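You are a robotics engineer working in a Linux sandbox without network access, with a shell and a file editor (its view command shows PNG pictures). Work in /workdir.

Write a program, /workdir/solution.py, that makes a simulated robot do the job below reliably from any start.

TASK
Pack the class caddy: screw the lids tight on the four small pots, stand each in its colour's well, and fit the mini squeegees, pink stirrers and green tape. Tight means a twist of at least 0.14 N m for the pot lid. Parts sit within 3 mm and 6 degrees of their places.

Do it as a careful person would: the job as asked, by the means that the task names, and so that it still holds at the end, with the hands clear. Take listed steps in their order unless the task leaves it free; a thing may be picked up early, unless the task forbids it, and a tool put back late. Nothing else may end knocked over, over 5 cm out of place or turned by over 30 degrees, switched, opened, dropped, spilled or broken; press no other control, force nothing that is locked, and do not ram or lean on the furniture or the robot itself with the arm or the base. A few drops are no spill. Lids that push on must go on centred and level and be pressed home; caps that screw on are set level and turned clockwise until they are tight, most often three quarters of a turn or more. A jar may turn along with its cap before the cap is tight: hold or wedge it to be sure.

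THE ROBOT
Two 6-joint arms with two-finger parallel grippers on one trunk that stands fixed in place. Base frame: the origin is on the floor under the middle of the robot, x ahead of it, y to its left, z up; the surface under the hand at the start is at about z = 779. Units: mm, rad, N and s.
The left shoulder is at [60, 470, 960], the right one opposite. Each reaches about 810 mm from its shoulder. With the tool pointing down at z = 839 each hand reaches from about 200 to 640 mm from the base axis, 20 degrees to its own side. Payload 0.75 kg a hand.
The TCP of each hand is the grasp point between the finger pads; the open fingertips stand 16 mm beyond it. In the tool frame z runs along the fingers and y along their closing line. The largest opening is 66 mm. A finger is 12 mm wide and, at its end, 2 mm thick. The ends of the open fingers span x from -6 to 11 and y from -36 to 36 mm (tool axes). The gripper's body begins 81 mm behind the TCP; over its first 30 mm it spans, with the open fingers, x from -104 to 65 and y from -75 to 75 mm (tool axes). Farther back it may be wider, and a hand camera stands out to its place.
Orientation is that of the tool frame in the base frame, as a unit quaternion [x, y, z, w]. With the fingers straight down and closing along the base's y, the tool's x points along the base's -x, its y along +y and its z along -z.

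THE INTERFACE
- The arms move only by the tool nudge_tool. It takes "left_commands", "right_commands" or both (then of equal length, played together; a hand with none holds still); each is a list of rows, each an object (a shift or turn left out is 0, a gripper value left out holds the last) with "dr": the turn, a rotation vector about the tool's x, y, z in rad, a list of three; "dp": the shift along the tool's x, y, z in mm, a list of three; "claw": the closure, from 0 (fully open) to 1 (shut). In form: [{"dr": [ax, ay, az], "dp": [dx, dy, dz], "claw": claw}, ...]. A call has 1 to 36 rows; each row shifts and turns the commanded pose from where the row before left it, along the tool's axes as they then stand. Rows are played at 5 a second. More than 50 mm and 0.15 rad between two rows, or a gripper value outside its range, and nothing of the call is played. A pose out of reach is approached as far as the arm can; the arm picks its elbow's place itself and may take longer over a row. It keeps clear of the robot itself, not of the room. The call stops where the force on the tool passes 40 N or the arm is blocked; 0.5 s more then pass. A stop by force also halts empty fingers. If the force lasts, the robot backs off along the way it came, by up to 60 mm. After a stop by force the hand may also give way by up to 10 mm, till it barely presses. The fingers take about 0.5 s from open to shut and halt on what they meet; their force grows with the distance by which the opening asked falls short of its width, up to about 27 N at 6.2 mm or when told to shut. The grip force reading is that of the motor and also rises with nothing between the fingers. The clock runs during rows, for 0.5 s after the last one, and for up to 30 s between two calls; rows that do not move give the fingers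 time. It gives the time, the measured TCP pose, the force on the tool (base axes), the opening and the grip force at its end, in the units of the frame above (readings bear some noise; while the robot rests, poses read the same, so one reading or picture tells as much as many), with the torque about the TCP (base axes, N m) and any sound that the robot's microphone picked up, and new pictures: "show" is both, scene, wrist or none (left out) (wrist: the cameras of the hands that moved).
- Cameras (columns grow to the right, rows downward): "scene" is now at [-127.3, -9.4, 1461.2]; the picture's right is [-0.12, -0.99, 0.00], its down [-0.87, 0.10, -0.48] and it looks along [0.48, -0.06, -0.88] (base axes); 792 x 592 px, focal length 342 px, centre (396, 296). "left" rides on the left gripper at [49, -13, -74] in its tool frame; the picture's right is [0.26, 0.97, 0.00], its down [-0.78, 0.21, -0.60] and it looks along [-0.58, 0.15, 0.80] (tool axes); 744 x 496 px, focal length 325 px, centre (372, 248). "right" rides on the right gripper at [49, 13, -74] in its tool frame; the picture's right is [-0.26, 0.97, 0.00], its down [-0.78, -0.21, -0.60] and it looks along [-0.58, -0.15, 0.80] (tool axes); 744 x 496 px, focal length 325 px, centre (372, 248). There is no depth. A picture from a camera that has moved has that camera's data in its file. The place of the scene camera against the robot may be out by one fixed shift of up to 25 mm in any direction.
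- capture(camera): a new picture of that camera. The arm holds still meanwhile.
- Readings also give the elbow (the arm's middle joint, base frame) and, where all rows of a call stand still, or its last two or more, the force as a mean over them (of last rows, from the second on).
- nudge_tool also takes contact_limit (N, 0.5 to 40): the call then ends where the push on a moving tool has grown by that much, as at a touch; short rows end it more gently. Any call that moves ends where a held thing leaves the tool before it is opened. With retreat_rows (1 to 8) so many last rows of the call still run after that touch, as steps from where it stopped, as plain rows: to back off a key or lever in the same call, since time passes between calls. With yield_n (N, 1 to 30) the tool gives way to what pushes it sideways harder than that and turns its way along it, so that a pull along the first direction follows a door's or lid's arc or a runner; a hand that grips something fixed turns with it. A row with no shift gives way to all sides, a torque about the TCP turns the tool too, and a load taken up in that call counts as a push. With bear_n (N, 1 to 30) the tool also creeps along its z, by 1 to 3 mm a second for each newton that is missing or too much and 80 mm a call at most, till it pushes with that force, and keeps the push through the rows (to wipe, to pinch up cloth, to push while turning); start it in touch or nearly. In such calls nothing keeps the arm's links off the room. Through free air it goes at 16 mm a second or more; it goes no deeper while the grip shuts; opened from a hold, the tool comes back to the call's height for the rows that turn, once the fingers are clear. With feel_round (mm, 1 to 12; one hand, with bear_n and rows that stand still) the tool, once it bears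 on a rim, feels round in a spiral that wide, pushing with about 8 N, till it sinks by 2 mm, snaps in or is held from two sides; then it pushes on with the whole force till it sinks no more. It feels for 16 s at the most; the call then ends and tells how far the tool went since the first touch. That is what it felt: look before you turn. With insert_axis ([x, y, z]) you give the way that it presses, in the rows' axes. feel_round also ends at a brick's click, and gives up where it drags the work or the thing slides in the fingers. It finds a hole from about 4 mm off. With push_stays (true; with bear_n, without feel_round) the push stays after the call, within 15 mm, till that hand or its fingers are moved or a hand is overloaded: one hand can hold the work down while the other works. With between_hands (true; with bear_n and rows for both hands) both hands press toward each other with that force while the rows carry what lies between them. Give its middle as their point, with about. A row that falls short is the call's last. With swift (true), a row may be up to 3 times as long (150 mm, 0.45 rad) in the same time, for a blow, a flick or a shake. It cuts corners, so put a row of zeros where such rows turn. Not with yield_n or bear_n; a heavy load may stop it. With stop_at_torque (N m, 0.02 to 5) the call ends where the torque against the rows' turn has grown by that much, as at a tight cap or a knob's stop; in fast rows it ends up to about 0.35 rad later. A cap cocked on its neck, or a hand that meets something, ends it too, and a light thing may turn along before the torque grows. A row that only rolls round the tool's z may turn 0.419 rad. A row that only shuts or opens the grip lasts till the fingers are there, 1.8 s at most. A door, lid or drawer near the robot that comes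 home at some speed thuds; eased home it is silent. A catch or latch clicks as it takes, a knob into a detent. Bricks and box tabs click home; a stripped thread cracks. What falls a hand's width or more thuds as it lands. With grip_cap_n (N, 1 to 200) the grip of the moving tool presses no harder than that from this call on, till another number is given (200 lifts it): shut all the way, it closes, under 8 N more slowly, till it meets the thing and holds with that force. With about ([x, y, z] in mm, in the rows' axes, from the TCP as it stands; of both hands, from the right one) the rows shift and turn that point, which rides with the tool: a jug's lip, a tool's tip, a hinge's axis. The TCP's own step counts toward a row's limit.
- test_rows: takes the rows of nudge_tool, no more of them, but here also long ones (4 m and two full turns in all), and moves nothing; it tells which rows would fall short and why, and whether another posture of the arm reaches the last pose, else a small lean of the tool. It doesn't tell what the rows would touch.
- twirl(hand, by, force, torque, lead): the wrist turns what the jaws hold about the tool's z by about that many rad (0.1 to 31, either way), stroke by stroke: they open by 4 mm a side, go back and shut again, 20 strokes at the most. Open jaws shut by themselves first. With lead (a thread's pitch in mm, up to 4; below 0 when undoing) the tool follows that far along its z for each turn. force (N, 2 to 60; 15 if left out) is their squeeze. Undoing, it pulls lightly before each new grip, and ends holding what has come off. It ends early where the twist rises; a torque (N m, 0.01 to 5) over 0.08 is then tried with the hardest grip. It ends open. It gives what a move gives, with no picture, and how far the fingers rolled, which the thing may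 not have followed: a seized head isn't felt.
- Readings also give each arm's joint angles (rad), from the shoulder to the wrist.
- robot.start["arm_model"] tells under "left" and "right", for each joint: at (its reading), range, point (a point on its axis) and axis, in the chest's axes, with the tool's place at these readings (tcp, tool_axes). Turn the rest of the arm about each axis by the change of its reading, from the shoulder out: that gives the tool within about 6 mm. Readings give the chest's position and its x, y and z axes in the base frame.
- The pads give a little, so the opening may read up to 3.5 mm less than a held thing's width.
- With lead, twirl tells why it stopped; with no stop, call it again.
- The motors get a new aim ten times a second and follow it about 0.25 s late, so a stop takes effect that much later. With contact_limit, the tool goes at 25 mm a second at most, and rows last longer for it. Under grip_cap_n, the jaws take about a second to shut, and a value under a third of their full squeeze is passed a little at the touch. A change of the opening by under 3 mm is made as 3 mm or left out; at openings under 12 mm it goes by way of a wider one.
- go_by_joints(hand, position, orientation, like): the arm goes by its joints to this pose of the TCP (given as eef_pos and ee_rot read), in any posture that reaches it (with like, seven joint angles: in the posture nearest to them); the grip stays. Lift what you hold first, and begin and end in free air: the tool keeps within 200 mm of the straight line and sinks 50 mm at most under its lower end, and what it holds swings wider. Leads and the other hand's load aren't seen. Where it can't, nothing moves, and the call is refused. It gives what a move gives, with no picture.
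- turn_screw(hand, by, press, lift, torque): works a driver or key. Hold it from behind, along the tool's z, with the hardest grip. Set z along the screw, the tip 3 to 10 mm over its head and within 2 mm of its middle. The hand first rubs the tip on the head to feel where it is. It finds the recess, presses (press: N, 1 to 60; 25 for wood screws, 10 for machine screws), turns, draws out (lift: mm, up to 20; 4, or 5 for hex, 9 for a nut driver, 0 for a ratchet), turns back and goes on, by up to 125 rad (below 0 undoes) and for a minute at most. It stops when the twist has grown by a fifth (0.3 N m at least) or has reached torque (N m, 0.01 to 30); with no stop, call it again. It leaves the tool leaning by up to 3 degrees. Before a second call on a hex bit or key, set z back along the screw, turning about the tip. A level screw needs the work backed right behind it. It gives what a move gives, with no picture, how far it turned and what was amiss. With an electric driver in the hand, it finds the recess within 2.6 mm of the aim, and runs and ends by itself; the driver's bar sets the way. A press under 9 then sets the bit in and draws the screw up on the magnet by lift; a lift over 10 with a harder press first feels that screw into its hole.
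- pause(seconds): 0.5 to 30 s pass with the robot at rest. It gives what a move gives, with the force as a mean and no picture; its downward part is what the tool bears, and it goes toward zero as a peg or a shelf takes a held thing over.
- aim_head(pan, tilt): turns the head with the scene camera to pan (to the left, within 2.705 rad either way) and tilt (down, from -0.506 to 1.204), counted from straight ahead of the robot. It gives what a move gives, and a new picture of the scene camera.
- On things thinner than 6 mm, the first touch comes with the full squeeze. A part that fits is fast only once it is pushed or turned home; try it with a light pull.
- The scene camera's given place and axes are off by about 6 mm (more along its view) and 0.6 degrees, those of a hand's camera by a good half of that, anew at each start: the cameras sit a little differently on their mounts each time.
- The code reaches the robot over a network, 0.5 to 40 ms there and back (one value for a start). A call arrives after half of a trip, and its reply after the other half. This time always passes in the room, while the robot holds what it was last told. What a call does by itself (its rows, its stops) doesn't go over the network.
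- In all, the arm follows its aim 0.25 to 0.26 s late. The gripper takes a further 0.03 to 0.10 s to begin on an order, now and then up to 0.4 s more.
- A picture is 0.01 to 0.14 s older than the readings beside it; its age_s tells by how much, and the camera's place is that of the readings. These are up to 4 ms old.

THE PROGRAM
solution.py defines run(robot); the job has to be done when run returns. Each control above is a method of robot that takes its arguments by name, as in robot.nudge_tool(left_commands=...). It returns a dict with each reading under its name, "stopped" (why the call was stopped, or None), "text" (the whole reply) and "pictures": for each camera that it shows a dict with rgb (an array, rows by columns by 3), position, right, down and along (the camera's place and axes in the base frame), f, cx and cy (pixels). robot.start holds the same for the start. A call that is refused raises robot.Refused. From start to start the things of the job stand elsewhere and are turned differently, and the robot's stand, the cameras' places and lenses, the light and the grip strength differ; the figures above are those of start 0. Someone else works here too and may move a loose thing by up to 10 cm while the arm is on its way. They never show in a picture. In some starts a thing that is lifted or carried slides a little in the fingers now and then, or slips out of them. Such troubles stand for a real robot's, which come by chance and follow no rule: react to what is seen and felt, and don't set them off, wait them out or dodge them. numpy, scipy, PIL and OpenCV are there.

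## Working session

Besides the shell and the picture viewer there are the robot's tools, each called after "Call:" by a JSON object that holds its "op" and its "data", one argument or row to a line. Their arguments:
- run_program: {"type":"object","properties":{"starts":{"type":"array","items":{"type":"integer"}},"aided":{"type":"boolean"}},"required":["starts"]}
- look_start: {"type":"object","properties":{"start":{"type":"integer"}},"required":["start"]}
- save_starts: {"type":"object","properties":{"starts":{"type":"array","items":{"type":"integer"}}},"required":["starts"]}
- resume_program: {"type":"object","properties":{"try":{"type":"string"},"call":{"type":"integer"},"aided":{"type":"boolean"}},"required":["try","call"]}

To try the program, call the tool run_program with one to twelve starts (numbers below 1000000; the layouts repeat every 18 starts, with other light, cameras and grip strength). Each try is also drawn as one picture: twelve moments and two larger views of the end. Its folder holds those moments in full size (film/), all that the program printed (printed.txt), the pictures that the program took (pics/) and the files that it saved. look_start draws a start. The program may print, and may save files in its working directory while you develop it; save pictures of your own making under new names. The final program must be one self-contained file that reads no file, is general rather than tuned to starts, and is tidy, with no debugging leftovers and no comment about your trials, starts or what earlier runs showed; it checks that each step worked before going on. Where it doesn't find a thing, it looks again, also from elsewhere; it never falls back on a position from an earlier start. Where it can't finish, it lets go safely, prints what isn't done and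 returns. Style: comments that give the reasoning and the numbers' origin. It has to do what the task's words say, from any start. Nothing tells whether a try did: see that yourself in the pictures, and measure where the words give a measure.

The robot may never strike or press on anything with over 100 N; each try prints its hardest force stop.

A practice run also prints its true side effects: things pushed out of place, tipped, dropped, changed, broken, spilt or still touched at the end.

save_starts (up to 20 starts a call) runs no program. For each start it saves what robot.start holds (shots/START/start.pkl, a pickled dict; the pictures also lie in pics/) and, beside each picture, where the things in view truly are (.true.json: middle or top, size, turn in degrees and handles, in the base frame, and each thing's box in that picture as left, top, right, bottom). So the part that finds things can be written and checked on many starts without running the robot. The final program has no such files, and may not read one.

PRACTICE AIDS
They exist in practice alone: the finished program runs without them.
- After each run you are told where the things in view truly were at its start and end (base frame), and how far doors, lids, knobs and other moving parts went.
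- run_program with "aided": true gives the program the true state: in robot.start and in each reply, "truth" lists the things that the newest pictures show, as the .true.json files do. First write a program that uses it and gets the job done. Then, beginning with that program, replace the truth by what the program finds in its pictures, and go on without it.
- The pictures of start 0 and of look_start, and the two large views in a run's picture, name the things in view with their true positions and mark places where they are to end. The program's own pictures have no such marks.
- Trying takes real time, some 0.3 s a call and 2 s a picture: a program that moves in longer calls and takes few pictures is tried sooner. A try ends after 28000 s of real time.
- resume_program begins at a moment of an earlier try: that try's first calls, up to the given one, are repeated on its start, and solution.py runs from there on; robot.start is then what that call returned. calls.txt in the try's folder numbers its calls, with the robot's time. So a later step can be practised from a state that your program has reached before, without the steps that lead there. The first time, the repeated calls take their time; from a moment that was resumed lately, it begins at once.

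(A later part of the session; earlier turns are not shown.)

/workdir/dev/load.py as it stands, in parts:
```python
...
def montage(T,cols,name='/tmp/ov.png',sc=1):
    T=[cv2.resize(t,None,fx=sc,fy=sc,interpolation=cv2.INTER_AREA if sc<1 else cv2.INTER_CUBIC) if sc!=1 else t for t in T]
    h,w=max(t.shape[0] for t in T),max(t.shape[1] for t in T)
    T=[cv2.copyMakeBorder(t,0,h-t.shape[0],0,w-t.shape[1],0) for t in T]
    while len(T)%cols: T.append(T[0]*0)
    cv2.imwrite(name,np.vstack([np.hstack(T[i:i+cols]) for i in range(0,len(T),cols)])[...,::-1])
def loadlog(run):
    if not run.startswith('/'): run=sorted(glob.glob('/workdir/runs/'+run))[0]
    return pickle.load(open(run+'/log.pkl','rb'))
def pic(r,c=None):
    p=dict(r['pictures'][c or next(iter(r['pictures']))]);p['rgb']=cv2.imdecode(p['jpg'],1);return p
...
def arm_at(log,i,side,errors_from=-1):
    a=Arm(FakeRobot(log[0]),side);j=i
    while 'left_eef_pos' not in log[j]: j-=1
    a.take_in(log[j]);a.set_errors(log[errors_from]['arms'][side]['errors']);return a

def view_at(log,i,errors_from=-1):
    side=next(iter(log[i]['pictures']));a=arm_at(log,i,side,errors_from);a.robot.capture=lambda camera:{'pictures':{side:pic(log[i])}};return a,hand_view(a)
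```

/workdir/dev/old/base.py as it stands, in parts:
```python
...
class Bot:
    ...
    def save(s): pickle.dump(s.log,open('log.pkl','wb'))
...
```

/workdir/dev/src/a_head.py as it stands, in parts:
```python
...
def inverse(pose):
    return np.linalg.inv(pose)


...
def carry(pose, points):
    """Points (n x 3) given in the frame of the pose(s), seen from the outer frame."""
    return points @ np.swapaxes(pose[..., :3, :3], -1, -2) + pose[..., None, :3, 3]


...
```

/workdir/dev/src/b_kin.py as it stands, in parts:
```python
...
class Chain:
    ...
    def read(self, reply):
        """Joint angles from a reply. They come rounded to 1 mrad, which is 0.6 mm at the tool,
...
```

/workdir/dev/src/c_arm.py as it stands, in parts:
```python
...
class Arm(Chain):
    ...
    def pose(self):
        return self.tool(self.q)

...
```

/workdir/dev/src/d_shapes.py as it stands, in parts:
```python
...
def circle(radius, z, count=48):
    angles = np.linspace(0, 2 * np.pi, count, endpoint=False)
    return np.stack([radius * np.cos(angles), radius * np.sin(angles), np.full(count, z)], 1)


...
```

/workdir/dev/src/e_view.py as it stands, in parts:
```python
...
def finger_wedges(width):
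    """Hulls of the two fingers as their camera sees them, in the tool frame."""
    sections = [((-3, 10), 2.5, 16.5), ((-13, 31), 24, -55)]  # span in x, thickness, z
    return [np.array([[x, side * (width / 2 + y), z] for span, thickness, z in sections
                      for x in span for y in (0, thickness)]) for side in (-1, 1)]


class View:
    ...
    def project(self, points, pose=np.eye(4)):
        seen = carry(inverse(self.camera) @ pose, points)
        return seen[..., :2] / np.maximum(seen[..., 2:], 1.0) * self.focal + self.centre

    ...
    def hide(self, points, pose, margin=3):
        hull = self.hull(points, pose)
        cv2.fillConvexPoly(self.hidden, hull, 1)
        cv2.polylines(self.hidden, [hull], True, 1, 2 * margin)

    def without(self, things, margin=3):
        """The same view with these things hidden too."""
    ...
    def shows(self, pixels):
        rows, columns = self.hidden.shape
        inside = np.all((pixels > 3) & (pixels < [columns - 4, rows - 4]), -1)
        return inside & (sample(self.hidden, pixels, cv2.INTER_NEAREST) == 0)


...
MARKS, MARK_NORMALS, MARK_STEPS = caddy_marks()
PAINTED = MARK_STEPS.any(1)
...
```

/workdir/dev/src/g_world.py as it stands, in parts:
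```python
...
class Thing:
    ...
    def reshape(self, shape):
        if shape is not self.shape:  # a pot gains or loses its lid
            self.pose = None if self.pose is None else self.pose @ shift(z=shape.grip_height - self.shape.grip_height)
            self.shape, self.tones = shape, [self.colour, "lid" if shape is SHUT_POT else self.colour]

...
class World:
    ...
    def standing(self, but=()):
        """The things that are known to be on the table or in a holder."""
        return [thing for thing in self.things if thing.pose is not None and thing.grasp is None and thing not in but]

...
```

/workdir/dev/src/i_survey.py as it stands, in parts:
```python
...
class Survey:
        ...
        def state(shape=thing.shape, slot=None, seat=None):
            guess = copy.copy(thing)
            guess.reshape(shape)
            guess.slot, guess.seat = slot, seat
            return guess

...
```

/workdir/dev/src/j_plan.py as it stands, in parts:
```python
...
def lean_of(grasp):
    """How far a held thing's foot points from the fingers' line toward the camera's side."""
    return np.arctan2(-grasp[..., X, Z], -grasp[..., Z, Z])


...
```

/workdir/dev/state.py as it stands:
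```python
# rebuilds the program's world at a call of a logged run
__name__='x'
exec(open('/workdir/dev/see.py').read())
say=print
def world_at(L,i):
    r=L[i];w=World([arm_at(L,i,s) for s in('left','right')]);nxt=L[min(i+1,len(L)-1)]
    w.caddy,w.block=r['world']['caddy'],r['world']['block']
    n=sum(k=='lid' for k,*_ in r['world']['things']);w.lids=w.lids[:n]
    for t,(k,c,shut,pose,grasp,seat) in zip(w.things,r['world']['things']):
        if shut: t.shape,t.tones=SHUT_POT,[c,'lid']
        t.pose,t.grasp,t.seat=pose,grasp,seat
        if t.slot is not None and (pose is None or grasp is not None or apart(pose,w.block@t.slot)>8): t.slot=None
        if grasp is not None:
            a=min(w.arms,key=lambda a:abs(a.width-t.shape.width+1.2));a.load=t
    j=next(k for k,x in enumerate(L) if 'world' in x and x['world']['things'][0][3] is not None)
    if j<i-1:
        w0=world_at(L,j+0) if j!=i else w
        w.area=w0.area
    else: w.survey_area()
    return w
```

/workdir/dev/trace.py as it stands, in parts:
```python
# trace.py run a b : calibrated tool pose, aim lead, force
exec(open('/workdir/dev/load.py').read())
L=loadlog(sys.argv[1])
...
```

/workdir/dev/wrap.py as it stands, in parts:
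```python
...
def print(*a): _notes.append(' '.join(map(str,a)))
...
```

```bash
cd /workdir; sed -n '/fit a squeegee at -95/,$p' runs/050_start204/notes.txt | cut -c1-200 | head -120; echo; grep -n -B3 -A3 SETBACK runs/050_start209/notes.txt | cut -c1-200
```

```text
[462 680] fit a squeegee at -95 mm
[508 746]   [-0.95 -1.65 -2.86] [-0.97  0.28 -3.56] home [ -0.45   0.19 -14.51] lean 0.79
[509 746]   release [ -0.66  -0.56 -14.53]
[513 750]   seat squeegee [ 0.54  2.08  0.54 -0.06  0.02  0.03] True
[513 750] fit a squeegee at -45 mm
[555 813]   [-0.57 -1.12 -3.14] home [  0.98  -0.64 -14.47] lean 0.90
[556 814]   release [ -0.3   -0.65 -13.49]
[560 818]   seat squeegee [-0.12  2.26  0.64 -0.06 -0.   -0.07] True
[560 818] fit a stirrer at +68 mm
[576 842]   caddy fit 0.0 0
[576 842]   vantage [  0 -45  14]
[580 848]   caddy fit 0.0 0
[580 848]   vantage [  0 -45  14]
fit a stirrer at +68 mm: the caddy is not where it was seen
[580 848] SETBACK ['run', 'goes_in', 'aim']
[585 853] fit a stirrer at +68 mm
[589 869]   caddy fit 0.0 0
[589 869]   vantage [  0 -45  14]
[600 884]   caddy fit 0.0 0
[600 884]   vantage [  0 -45  14]
[602 884]   caddy fit 0.0 0
[602 884]   vantage [  0 -45  14]
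fit a stirrer at +68 mm: the caddy is not where it was seen
[602 884] SETBACK ['run', 'goes_in', 'aim']
[607 889] fit a stirrer at +68 mm
[611 906]   caddy fit 0.0 0
[611 906]   vantage [  0 -45  14]
[615 911]   caddy fit 0.0 0
[615 911]   vantage [  0 -45  14]
fit a stirrer at +68 mm: the caddy is not where it was seen
[615 911] SETBACK ['run', 'goes_in', 'aim']
[620 916] fit a stirrer at +68 mm
[624 932]   caddy fit 0.0 0
[624 932]   vantage [  0 -45  14]
[628 938]   caddy fit 0.0 0
[628 938]   vantage [  0 -45  14]
fit a stirrer at +68 mm: the caddy is not where it was seen
[628 938] SETBACK ['run', 'goes_in', 'aim']
[633 942] fit a stirrer at +68 mm
[637 959]   caddy fit 0.0 0
[637 959]   vantage [  0 -45  14]
[641 965]   caddy fit 0.0 0
[641 965]   vantage [  0 -45  14]
fit a stirrer at +68 mm: the caddy is not where it was seen
[641 965] SETBACK ['run', 'goes_in', 'aim']
[646 969] fit a stirrer at +103 mm
[651 987]   caddy fit 0.0 0
[651 987]   vantage [ 18 -45  14]
[655 991]   caddy fit 0.0 0
[655 991]   vantage [ 18 -45  14]
fit a stirrer at +103 mm: the caddy is not where it was seen
[655 991] SETBACK ['run', 'goes_in', 'aim']
[660 996] fit a stirrer at +103 mm
[666 1014]   caddy fit 0.0 0
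[666 1014]   vantage [ 18 -45  14]
[670 1019]   caddy fit 0.0 0
[670 1019]   vantage [ 18 -45  14]
fit a stirrer at +103 mm: the caddy is not where it was seen
[670 1019] SETBACK ['run', 'goes_in', 'aim']
[675 1023] fit a stirrer at +103 mm
[681 1042]   caddy fit 0.0 0
[681 1042]   vantage [ 18 -45  14]
[685 1046]   caddy fit 0.0 0
[685 1046]   vantage [ 18 -45  14]
fit a stirrer at +103 mm: the caddy is not where it was seen
[685 1046] SETBACK ['run', 'goes_in', 'aim']
[690 1051] fit a stirrer at +103 mm
[696 1069]   caddy fit 0.0 0
[696 1069]   vantage [ 18 -45  14]
[700 1074]   caddy fit 0.0 0
[700 1074]   vantage [ 18 -45  14]
fit a stirrer at +103 mm: the caddy is not where it was seen
[700 1074] SETBACK ['run', 'goes_in', 'aim']
[705 1078] fit a stirrer at +103 mm
[711 1096]   caddy fit 0.0 0
[711 1096]   vantage [ 18 -45  14]
[715 1101]   caddy fit 0.0 0
[715 1101]   vantage [ 18 -45  14]
fit a stirrer at +103 mm: the caddy is not where it was seen
[715 1101] SETBACK ['run', 'goes_in', 'aim']
[720 1106] fit a tape at +15 mm
[745 1147]   [ 0.28  0.03 -4.04] home [ -0.12  -0.   -18.87] lean 0.52
[745 1147]   release [ -0.13   0.1  -18.87]
[749 1150]   seat tape [ 0.28 -0.06  0.34  0.   -0.01  0.15] True
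[749 1150] inspect the caddy
[753 1158]   seat red pot [ 0.74  0.74  0.63  0.02 -0.    0.19] True
[753 1158]   seat yellow pot [ 0.62  0.35  0.26 -0.02 -0.   -0.  ] True
[753 1158]   seat squeegee [ 0.8   1.47 -0.04 -0.04  0.02 -0.  ] True
[753 1158]   seat squeegee [ 0.15  2.95  0.   -0.08  0.   -0.02] False
[755 1160]   seat white pot [ 0.59  0.43  0.74 -0.01 -0.    0.15] True
[755 1160]   seat blue pot [-2.58 -0.01  0.01  0.02  0.   -0.15] True
[755 1160]   seat tape [ 0.64 -0.23  0.1   0.02 -0.01  0.01] True
inspect the caddy: not everything sits right
[755 1160] SETBACK []
[762 1166] fit a squeegee at -45 mm
[773 1183]   inside [ -1.3   -0.44 -11.75] home [  0.58   3.06 -14.47] lean -0.40
[776 1185]   release [  0.21   0.46 -14.06]
[780 1188]   seat squeegee [ 0.83  2.95  0.36 -0.08  0.02 -0.01] False
fit a squeegee at -45 mm: the squeegee does not sit right
[780 1188] SETBACK ['run']
[787 1195] fit a squeegee at -45 mm
[857 1252]   inside [ -0.38  -0.99 -11.19] home [-0.88 -5.24 -5.33] [-0.92  1.27 -5.83] home [ 0.41 -3.07 -0.6 ] [ 6.07  0.02 12.83] [ 5.07  2.84 12.72] [ 3.13  1.64 12.95] [-0.51  0.49 -3.49] home [ 
fit a squeegee at -45 mm: the squeegee would not go into its place
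[866 1269] SETBACK ['run']
[873 1276] fit a squeegee at -45 mm
[894 1312]   [ 0.27 -0.77 -6.37] home [ -0.75  -1.29 -14.79] lean 0.80
[895 1313]   release [  0.23  -0.79 -14.25]
[899 1316]   seat squeegee [-0.38 -1.94  0.57  0.06 -0.01 -0.04] True
[899 1316] inspect the caddy
[903 1324]   seat red pot [ 0.67  0.74  0.65  0.03 -0.01 -0.12] True
[903 1324]   seat yellow pot [ 0.5   0.2   0.11 -0.03  0.    0.15] True
[903 1324]   seat squeegee [ 0.95  0.95 -0.02 -0.03  0.03 -0.01] True
[903 1324]   seat squeegee [-0.14 -2.13 -0.    0.06 -0.   -0.02] True
[905 1326]   seat white pot [ 0.62  0.59  0.7  -0.02 -0.    0.14] True
[905 1326]   seat blue pot [ 0.05 -0.3   0.7  -0.01 -0.    0.17] True
[905 1326]   seat tape [ 1.01 -0.36 -0.02  0.03 -0.   -0.15] True
[905 1326] fit a stirrer at +68 mm
[921 1352]   caddy fit 0.0 0
[921 1352]   vantage [  0 -45  14]
[929 1360]   [-1.49  0.52 -7.04] home [ -0.93   1.14 -13.78] lean -0.90

42-[506 760]   release [ -0.63  -0.91 -14.36]
43-[510 763]   seat squeegee [ 0.51  3.31  0.55 -0.09  0.01 -0.03] False
44-fit a squeegee at -95 mm: the squeegee does not sit right
45:[510 763] SETBACK ['run']
46-[517 770] fit a squeegee at -95 mm
47-[531 788]   inside [ -0.81  -0.08 -11.24] home [ -0.6   -0.2  -15.23] lean -0.52
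48-[532 789]   release [  0.07   0.32 -15.14]
49-[536 792]   seat squeegee [ 0.25 -4.65  0.17  0.13  0.01 -0.01] False
50-fit a squeegee at -95 mm: the squeegee does not sit right
51:[536 792] SETBACK ['run']
52-[543 799] fit a squeegee at -95 mm
53-[557 819]   inside [-0.97 -0.19 -9.89] home [ -0.5   -9.49 -13.63] lean -0.39
54-[558 820]   release [ -0.49  -0.16 -14.62]
```

```bash
cd /workdir; grep -c "vantage" runs/0[34]*/notes.txt | grep -v ':0' | tr '\n' ' '; echo; grep -h -A3 "vantage" runs/0[34]*/notes.txt | cut -c1-170 | head -70
cat > /tmp/t41.py <<'E'
exec(open('/workdir/dev/state.py').read())
L=loadlog('050_start204')
T=[]
for i in range(570,583):
    if L[i]['pictures'] and 'right' in L[i]['pictures']:
        w=world_at(L,i);a,v=view_at(L,i)
        t=[t for t in w.things if t.grasp is not None]
        if not t: continue
        t=t[0];v.hide(t.shape.points,a.pose@t.grasp);v=v.without(w.standing())
        img=v.rgb.copy();img[v.hidden>0]=(img[v.hidden>0]*0.6+[100,0,0]).astype(np.uint8)
        px=v.project(MARKS,w.caddy)
        for p,s in zip(px,v.shows(px)): cv2.circle(img,(int(round(p[0])),int(round(p[1]))),1 if s else 0,(0,255,0) if s else (255,255,0),-1)
        print(i,lean_of(t.grasp),v.shows(px)[PAINTED].sum());T.append(img)
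montage(T,2,sc=1.2)
E
python3 /tmp/t41.py
```

```text
runs/034_start24/notes.txt:5 runs/034_start27/notes.txt:12 runs/034_start8/notes.txt:10 runs/035_start24/notes.txt:6 runs/035_start27/notes.txt:7 runs/036_start24/notes.txt:15 runs/036_start27/notes.txt:4 runs/037_start22/notes.txt:1 runs/038_start10/notes.txt:2 runs/042_start6/notes.txt:1 runs/043_start42/notes.txt:1 runs/043_start43/notes.txt:1 runs/044_start42/notes.txt:1 runs/044_start46/notes.txt:2 runs/048_start52/notes.txt:1 
[617 946]   vantage [18 15 14]
[664 980]   [-0.38 -0.89 -0.17] [ 0.86 -1.9  -0.08] [ 1.78 -2.77 -0.07] [ 0.63 -0.09 -0.04] [-1.31 -1.44 -0.16] [-1.87 -3.53 -1.24] [0.68 0.58 0.  ] [ 0.07 -1.91 -4.94] h
[668 983]   release [ -0.76  -1.71 -14.66]
[672 986]   seat stirrer [ 0.73  5.35  0.32 -0.03 -0.   -0.03] False
--
[863 1261]   vantage [ 0  0 14]
[865 1262]   caddy fit 0.2235294117647059 19
[865 1262]   vantage [ 0  0 14]
fit a tape at +15 mm: the caddy is not where it was seen
[865 1262] SETBACK ['run', 'goes_in', 'aim']
[870 1266] fit a tape at +15 mm
--
[875 1281]   vantage [ 0  0 14]
[877 1282]   caddy fit 0.1686746987951807 14
[877 1282]   vantage [ 0  0 14]
fit a tape at +15 mm: the caddy is not where it was seen
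[877 1282] SETBACK ['run', 'goes_in', 'aim']
[882 1287] fit a tape at +15 mm
--
[578 895]   vantage [18 15 14]
[601 911]   caddy fit 0.5 9
[601 911]   vantage [18 15 14]
[619 923]   [ 0.13 -1.18 -0.01] [ 0.66 -0.88  0.03] [-3.12 -3.    0.05] [-3.17 -0.34  0.14] [-1.48 -0.9  -2.96] [-0.69 -2.36 -6.16] home [ -0.45  -2.94 -14.95] lean 0.74
[623 926]   release [ -0.03  -2.32 -14.06]
[627 930]   seat stirrer [-0.37  5.9   0.14 -0.06 -0.    0.05] False
--
[647 953]   vantage [18 30 14]
[662 967]   [ 1.58 -0.64 -0.18] [-0.67 -1.81 -5.64] home [ -0.38  -2.1  -14.93] lean 0.77
[663 968]   release [ -0.49  -1.14 -14.74]
[667 972]   seat stirrer [ 0.83  5.63  0.22 -0.05  0.    0.05] False
--
[684 992]   vantage [18 15 14]
[738 1030]   [-0.75 -1.46 -2.6 ] [ 2.27 -2.96 -0.07] [ 1.77 -1.84  0.3 ] [-0.14 -1.32 -0.05] [ 0.48 -0.81  0.16] [ 1.42 -8.03 -0.07] [0.91 0.96 0.15] [ 0.47 -2.05 -0.62] 
[742 1033]   release [ -0.42  -2.11 -14.81]
[746 1036]   seat stirrer [-0.48  0.8   0.11  0.   -0.    0.05] True
--
[759 1053]   vantage [-18  15  14]
[767 1058]   [ 0.54 -2.48 -3.92] home [ -0.51  -1.56 -14.87] lean 0.50
[768 1059]   release [ -0.74  -0.69 -14.73]
[772 1063]   caddy fit 0.0 0
--
[811 1108]   vantage [ 0  0 14]
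[813 1109]   caddy fit 0.2037037037037037 11
[813 1109]   vantage [ 0  0 14]
fit a tape at +15 mm: the caddy is not where it was seen
[813 1109] SETBACK ['run', 'goes_in', 'aim']
[818 1114] fit a tape at +15 mm
--
[823 1129]   vantage [ 0  0 14]
[825 1130]   caddy fit 0.34545454545454546 19
[825 1130]   vantage [ 0  0 14]
fit a tape at +15 mm: the caddy is not where it was seen
[825 1130] SETBACK ['run', 'goes_in', 'aim']
[830 1135] fit a tape at +15 mm
--
[851 1166]   vantage [ 0  0 14]
[853 1167]   caddy fit 0.2037037037037037 11
[853 1167]   vantage [ 0  0 14]
fit a tape at +15 mm: the caddy is not where it was seen
[853 1167] SETBACK ['run', 'goes_in', 'aim']
[858 1171] fit a tape at +15 mm
--
[863 1187]   vantage [ 0  0 14]
[869 1190]   [ 0.01 -0.29 -3.44] home [ -0.52   0.94 -18.28] lean -0.66
[869 1190]   release [ -0.48   0.22 -18.29]
[873 1194]   seat tape [ 1.01  0.16  0.22  0.    0.   -0.16] True
--
[651 980]   vantage [ 0  0 14]
[653 980]   caddy fit 0.5 9
[653 980]   vantage [ 0  0 14]
576 -0.9227921150319884 2
580 -0.9191198813261661 4
```

View /tmp/ov.png

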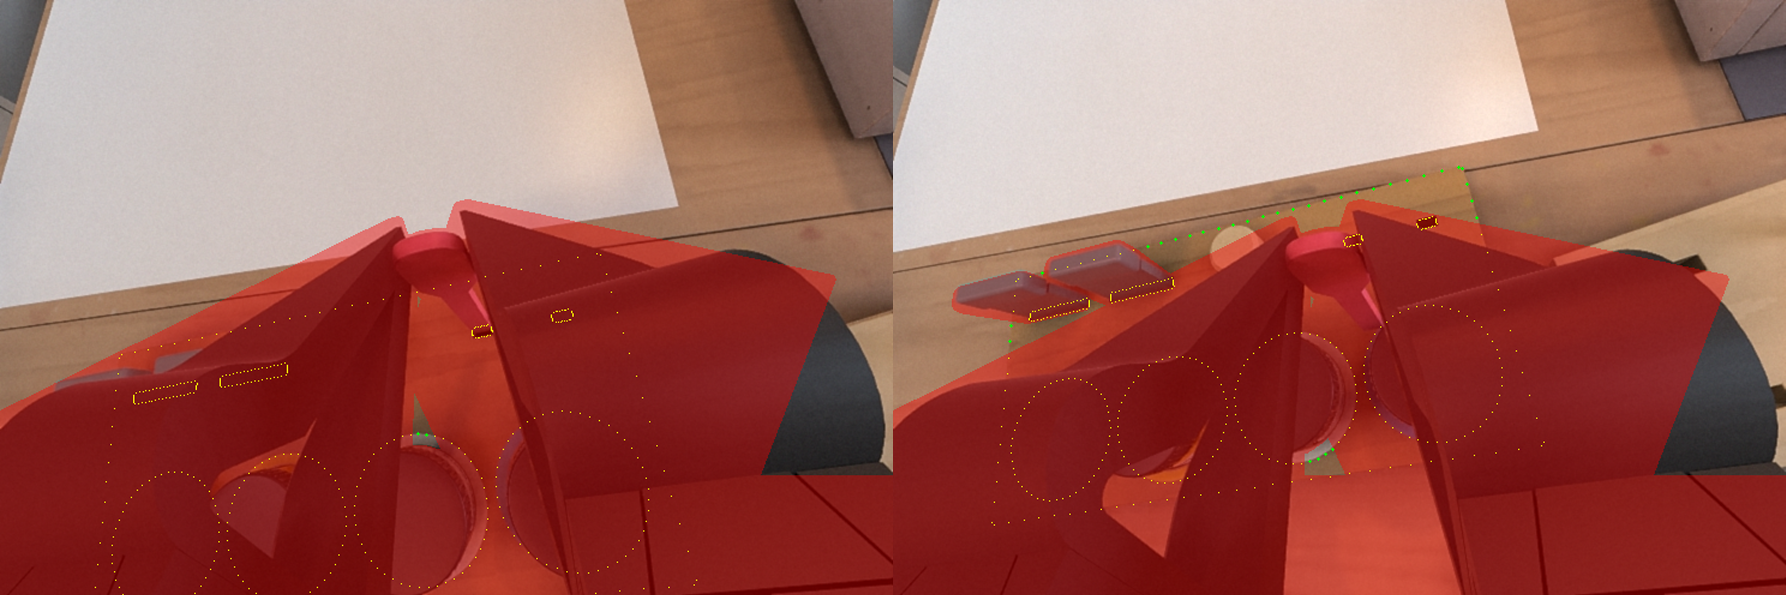

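```bash
cd /workdir; cat dev/load.py | head -50; cat > /tmp/t42.py <<'E'
exec(open('/workdir/dev/state.py').read())
import pickle,collections
out=[]
for run in ['050_start204','050_start209','048_start44','048_start52','048_start53','048_start40']:
    L=loadlog(run);G=collections.defaultdict(list)
    last=max(i for i,r in enumerate(L) if 'world' in r)
    for i,r in enumerate(L):
        for s in('left','right'):
            if s in r['pictures']:
                a=arm_at(L,i,s);G[s,round(a.width/1.5)].append((i,a.width))
    for (s,k),v in sorted(G.items()):
        if len(v)<3: continue
        ims=[pic(L[i],s)['rgb'].astype(float).max(-1) for i,_ in v[:14]]
        a=arm_at(L,last,s);p=pic(L[v[0][0]],s)
        out.append(dict(run=run,side=s,width=np.mean([w for _,w in v]),hi=np.max(ims,0).astype(np.uint8),mount=a.mount,f=p['f'],c=np.array([p['cx'],p['cy']])-.5,n=len(v)))
pickle.dump(out,open('/tmp/sil.pkl','wb'))
for o in out: print(o['run'][4:],o['side'][0],round(o['width'],1),o['n'],end=' | ')
E
python3 /tmp/t42.py
```

```text
import glob,pickle,sys,time,json,os
for _f in sorted(glob.glob(''+os.environ.get('SRC','/workdir/dev/src')+'/*.py')): exec(compile(open(_f).read(),_f,'exec'))
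np.set_printoptions(precision=2,suppress=True,linewidth=200)
def montage(T,cols,name='/tmp/ov.png',sc=1):
    T=[cv2.resize(t,None,fx=sc,fy=sc,interpolation=cv2.INTER_AREA if sc<1 else cv2.INTER_CUBIC) if sc!=1 else t for t in T]
    h,w=max(t.shape[0] for t in T),max(t.shape[1] for t in T)
    T=[cv2.copyMakeBorder(t,0,h-t.shape[0],0,w-t.shape[1],0) for t in T]
    while len(T)%cols: T.append(T[0]*0)
    cv2.imwrite(name,np.vstack([np.hstack(T[i:i+cols]) for i in range(0,len(T),cols)])[...,::-1])
def loadlog(run):
    if not run.startswith('/'): run=sorted(glob.glob('/workdir/runs/'+run))[0]
    return pickle.load(open(run+'/log.pkl','rb'))
def pic(r,c=None):
    p=dict(r['pictures'][c or next(iter(r['pictures']))]);p['rgb']=cv2.imdecode(p['jpg'],1);return p
class FakeRobot:
    def __init__(s,start): s.start=start
def arm_at(log,i,side,errors_from=-1):
    a=Arm(FakeRobot(log[0]),side);j=i
    while 'left_eef_pos' not in log[j]: j-=1
    a.take_in(log[j]);a.set_errors(log[errors_from]['arms'][side]['errors']);return a

def view_at(log,i,errors_from=-1):
    side=next(iter(log[i]['pictures']));a=arm_at(log,i,side,errors_from);a.robot.capture=lambda camera:{'pictures':{side:pic(log[i])}};return a,hand_view(a)
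start204 l 34.8 25 | start204 l 42.7 4 | start204 l 43.5 12 | start204 l 44.4 17 | start204 l 47.9 3 | start204 l 52.5 4 | start204 l 55.8 4 | start204 l 65.1 3 | start204 l 65.8 16 | start204 r 14.8 29 | start204 r 22.8 3 | start204 r 35.1 3 | start204 r 35.8 3 | start204 r 66.0 10 | start209 l 34.9 7 | start209 l 43.3 11 | start209 l 44.4 11 | start209 l 56.0 4 | start209 l 64.8 3 | start209 l 65.9 13 | start209 r 14.9 5 | start209 r 44.5 8 | start209 r 52.6 3 | start209 r 65.9 13 | start44 l 35.0 7 | start44 l 43.3 13 | start44 l 44.5 19 | start44 l 52.6 3 | start44 l 55.8 3 | start44 l 65.8 18 | start44 r 15.0 5 | start44 r 35.6 4 | start44 r 44.5 4 | start44 r 47.9 3 | start44 r 66.0 12 | start52 l 34.8 6 | start52 l 39.9 3 | start52 l 43.5 19 | start52 l 44.4 11 | start52 l 47.9 3 | start52 l 52.5 4 | start52 l 55.8 3 | start52 l 65.1 6 | start52 l 65.9 12 | start52 r 14.8 9 | start52 r 22.8 4 | start52 r 66.0 12 | start53 l 34.9 7 | start53 l 43.6 22 | start53 l 44.6 12 | start53 l 52.2 4 | start53 l 56.0 4 | start53 l 64.9 4 | start53 l 65.8 15 | start53 r 14.9 5 | start53 r 22.8 4 | start53 r 39.0 3 | start53 r 55.5 3 | start53 r 66.0 9 | start40 l 43.4 4 | start40 l 44.4 10 | start40 l 65.8 14 | start40 r 14.9 7 | start40 r 22.7 4 | start40 r 34.9 5 | start40 r 44.5 12 | start40 r 52.5 4 | start40 r 56.0 4 | start40 r 65.8 15 | 
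```

```bash
cd /workdir; cat > /tmp/t43.py <<'E'
exec(open('/workdir/dev/load.py').read())
S=pickle.load(open('/tmp/sil.pkl','rb'))
def proj(o,P):
    s=carry(inverse(o['mount']),P);return s[:,:2]/np.maximum(s[:,2:],1)*o['f']+o['c']
want=[('start204','r',14.8),('start40','r',14.9),('start40','r',22.7),('start204','l',34.8),('start53','l',43.6),('start204','l',65.8)]
T=[]
for r,s,w in want:
    o=min((o for o in S if r in o['run'] and o['side'][0]==s),key=lambda o:abs(o['width']-w))
    img=np.dstack([np.clip(o['hi']*1.4,0,255).astype(np.uint8)]*3)
    for wd in finger_wedges(o['width']):
        cv2.polylines(img,[cv2.convexHull(np.clip(proj(o,wd),-4000,4000).round().astype(np.int32))],True,(255,0,0),1)
    cv2.putText(img,'%s %s %.1f'%(r,s,o['width']),(3,14),0,0.5,(255,0,0));T.append(img[120:])
montage(T,2,sc=1.2)
E
python3 /tmp/t43.py
```

```text
(no output)
```

View /tmp/ov.png

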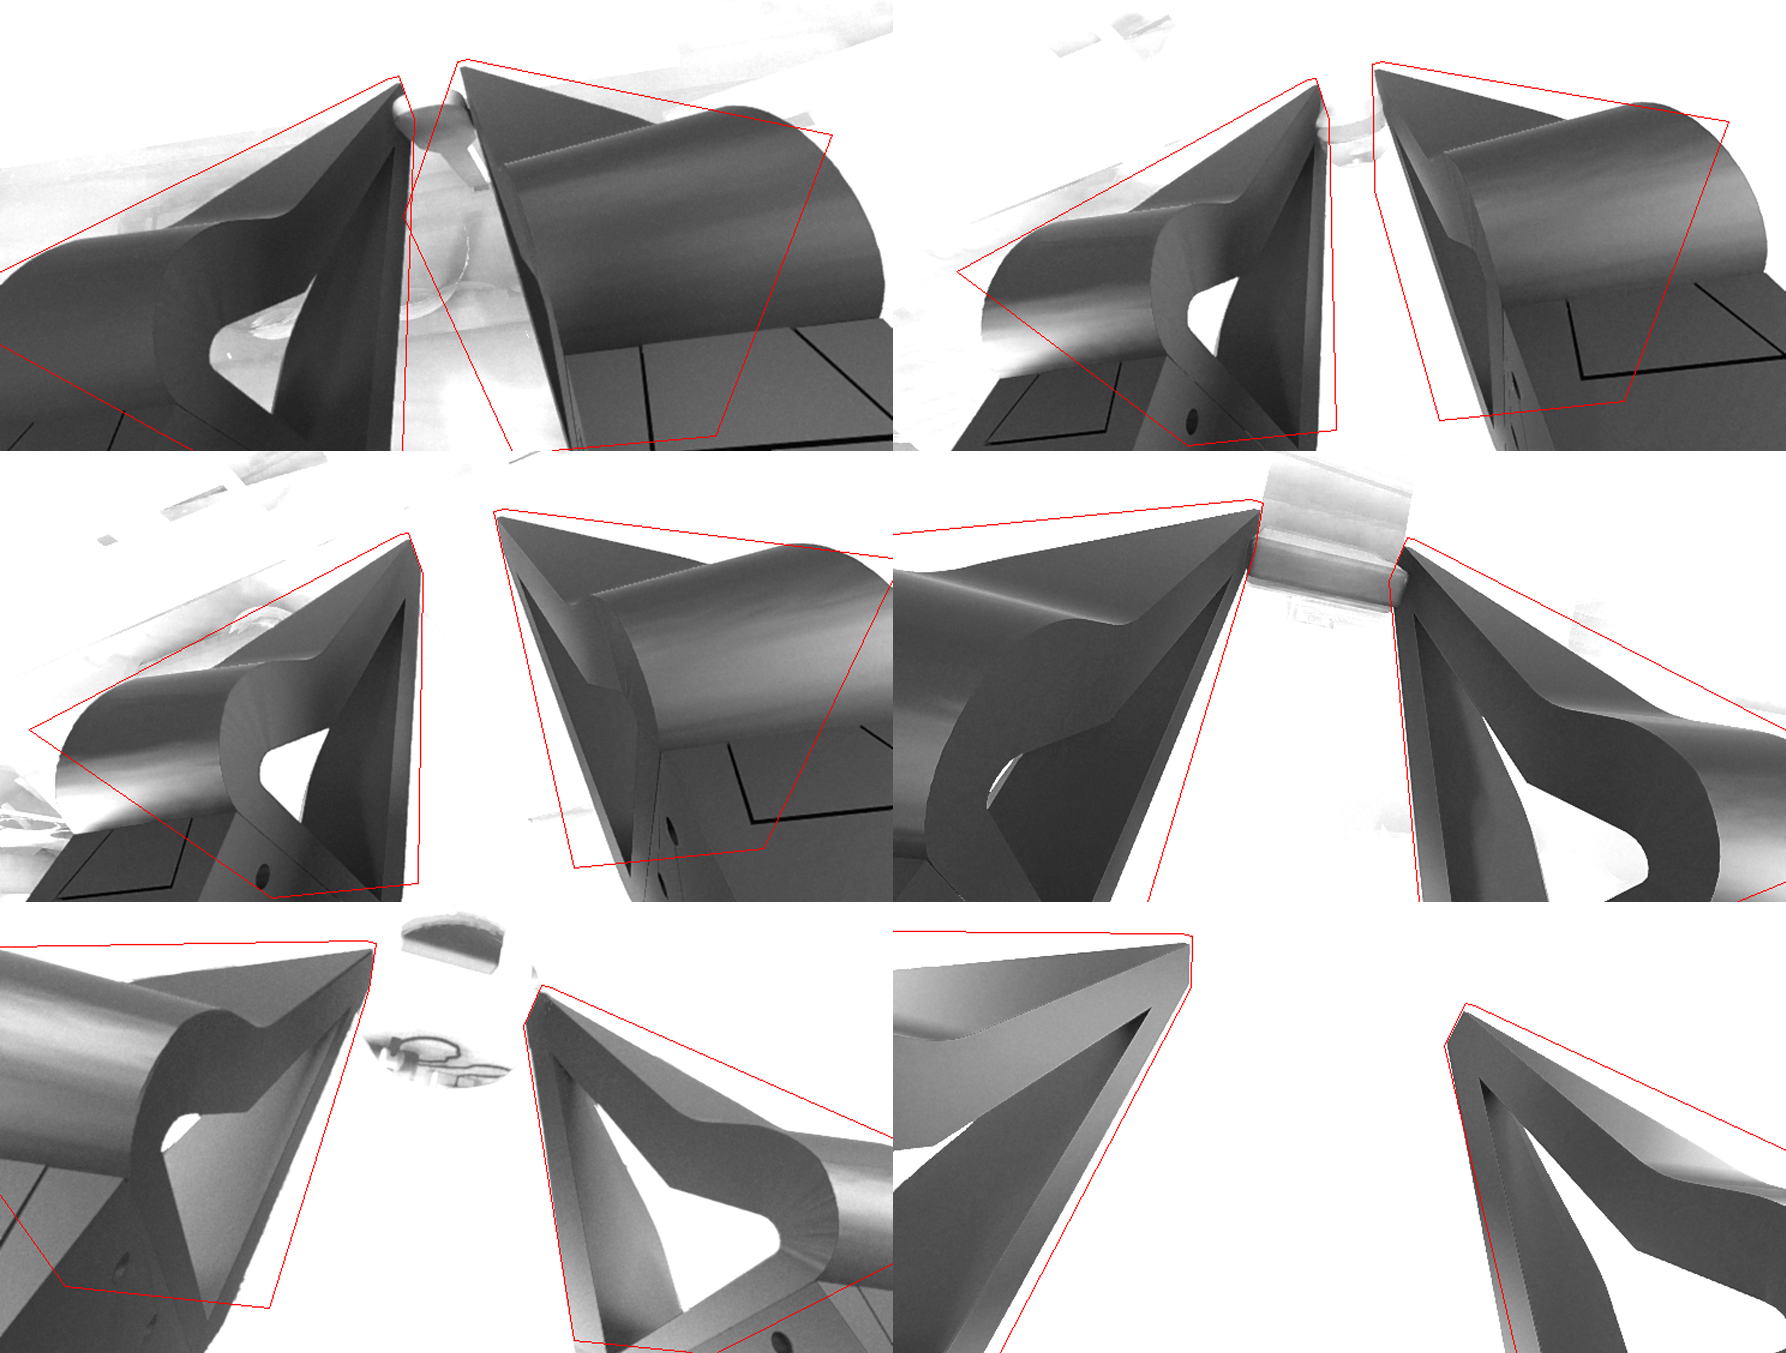

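```bash
cd /workdir; cat > /tmp/t44.py <<'E'
exec(open('/workdir/dev/load.py').read())
S=pickle.load(open('/tmp/sil.pkl','rb'))
def proj(o,P):
    s=carry(o['inv'],P);return s[:,:2]/np.maximum(s[:,2:],1)*o['f']+o['c']
K=3
for o in S:
    o['inv']=inverse(o['mount'])
    d=cv2.morphologyEx((o['hi']<95).astype(np.uint8),cv2.MORPH_OPEN,np.ones((3,3)))
    w=o['width']
    held=np.zeros_like(d)
    if 33<w<35.2 or 38<w<45.5 or 14<w<16:
        box=np.array([[x,y,z] for x in(-24,24) for y in(-w/2+.5,w/2-.5) for z in(2,40)]) if w>20 else np.array([[x,y,z] for x in(-8,8) for y in(-w/2+.5,w/2-.5) for z in(0,20)])
        cv2.fillConvexPoly(held,cv2.convexHull(proj(o,box).round().astype(np.int32)),1)
    d[held>0]=0
    n,lab=cv2.connectedComponents(d);keep=np.unique(lab[-1]);d=(np.isin(lab,keep[keep>0])).astype(np.uint8)
    o['d']=d[1::K,1::K]>0;o['free']=((o['hi']>120)&(held==0))[1::K,1::K]
S=[o for o in S if o['n']>=4]
def wedges(p,width):
    return [np.array([[x,side*(width/2+y),z] for a,b,c,d,z in p.reshape(-1,5) for x in(a,b) for y in(c,d)]) for side in(-1,1)]
def mask(p,o,fifth=False):
    m=np.zeros(o['hi'].shape,np.uint8)
    for wd in wedges(p,o['width']):
        h=cv2.convexHull(np.clip(proj(o,wd),-4000,4000).round().astype(np.int32));cv2.fillConvexPoly(m,h,1);cv2.polylines(m,[h],True,1,6)
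    if fifth: m[int(.8*len(m)):]=1
    return m[1::K,1::K]>0
def parts(p,fifth=False):
    u=v=0
    for o in S:
        m=mask(p,o,fifth);u+=np.count_nonzero(o['d']&~m);v+=np.count_nonzero(m&o['free'])
    return u/len(S),v/len(S)
def loss(p):
    u,v=parts(p);return 12*u+v
if __name__=='__main__':
    print(len(S),parts(np.array([-3,10,0,2.5,16.5,-13,31,0,24,-55.]),True))
    p=np.array([-3,10,0,2.5,16.5,-10,28,3,24,-50,-22,20,4,40,-75.]);best=loss(p);rng=np.random.default_rng(0);t0=time.time()
    while time.time()-t0<240:
        q=p.copy();k=rng.integers(5,15,rng.integers(1,4));q[k]+=rng.choice([-4,-2,-1,1,2,4],len(k));l=loss(q)
        if l<best: p,best=q,l
    print(p.reshape(-1,5),parts(p));np.save('/tmp/p.npy',p)
    want=[('start204','r',14.8),('start40','r',14.9),('start40','r',22.7),('start204','l',34.8),('start53','l',43.6),('start204','l',65.8)]
    T=[]
    for r,s,w in want:
        o=min((o for o in S if r in o['run'] and o['side'][0]==s),key=lambda o:abs(o['width']-w))
        img=np.dstack([np.clip(o['hi']*1.4,0,255).astype(np.uint8)]*3)
        for wd in wedges(p,o['width']):
            cv2.polylines(img,[cv2.convexHull(np.clip(proj(o,wd),-4000,4000).round().astype(np.int32))],True,(255,0,0),1)
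        T.append(img[120:])
    montage(T,2,sc=1)
E
python3 /tmp/t44.py
```

```text
54 (np.float64(124.77777777777777), np.float64(6789.148148148148))
[[ -3.   10.    0.    2.5  16.5]
 [-11.   25.    7.   32.  -49. ]
 [-30.   12.    9.   32.  -67. ]] (np.float64(10.907407407407407), np.float64(3084.8518518518517))
```

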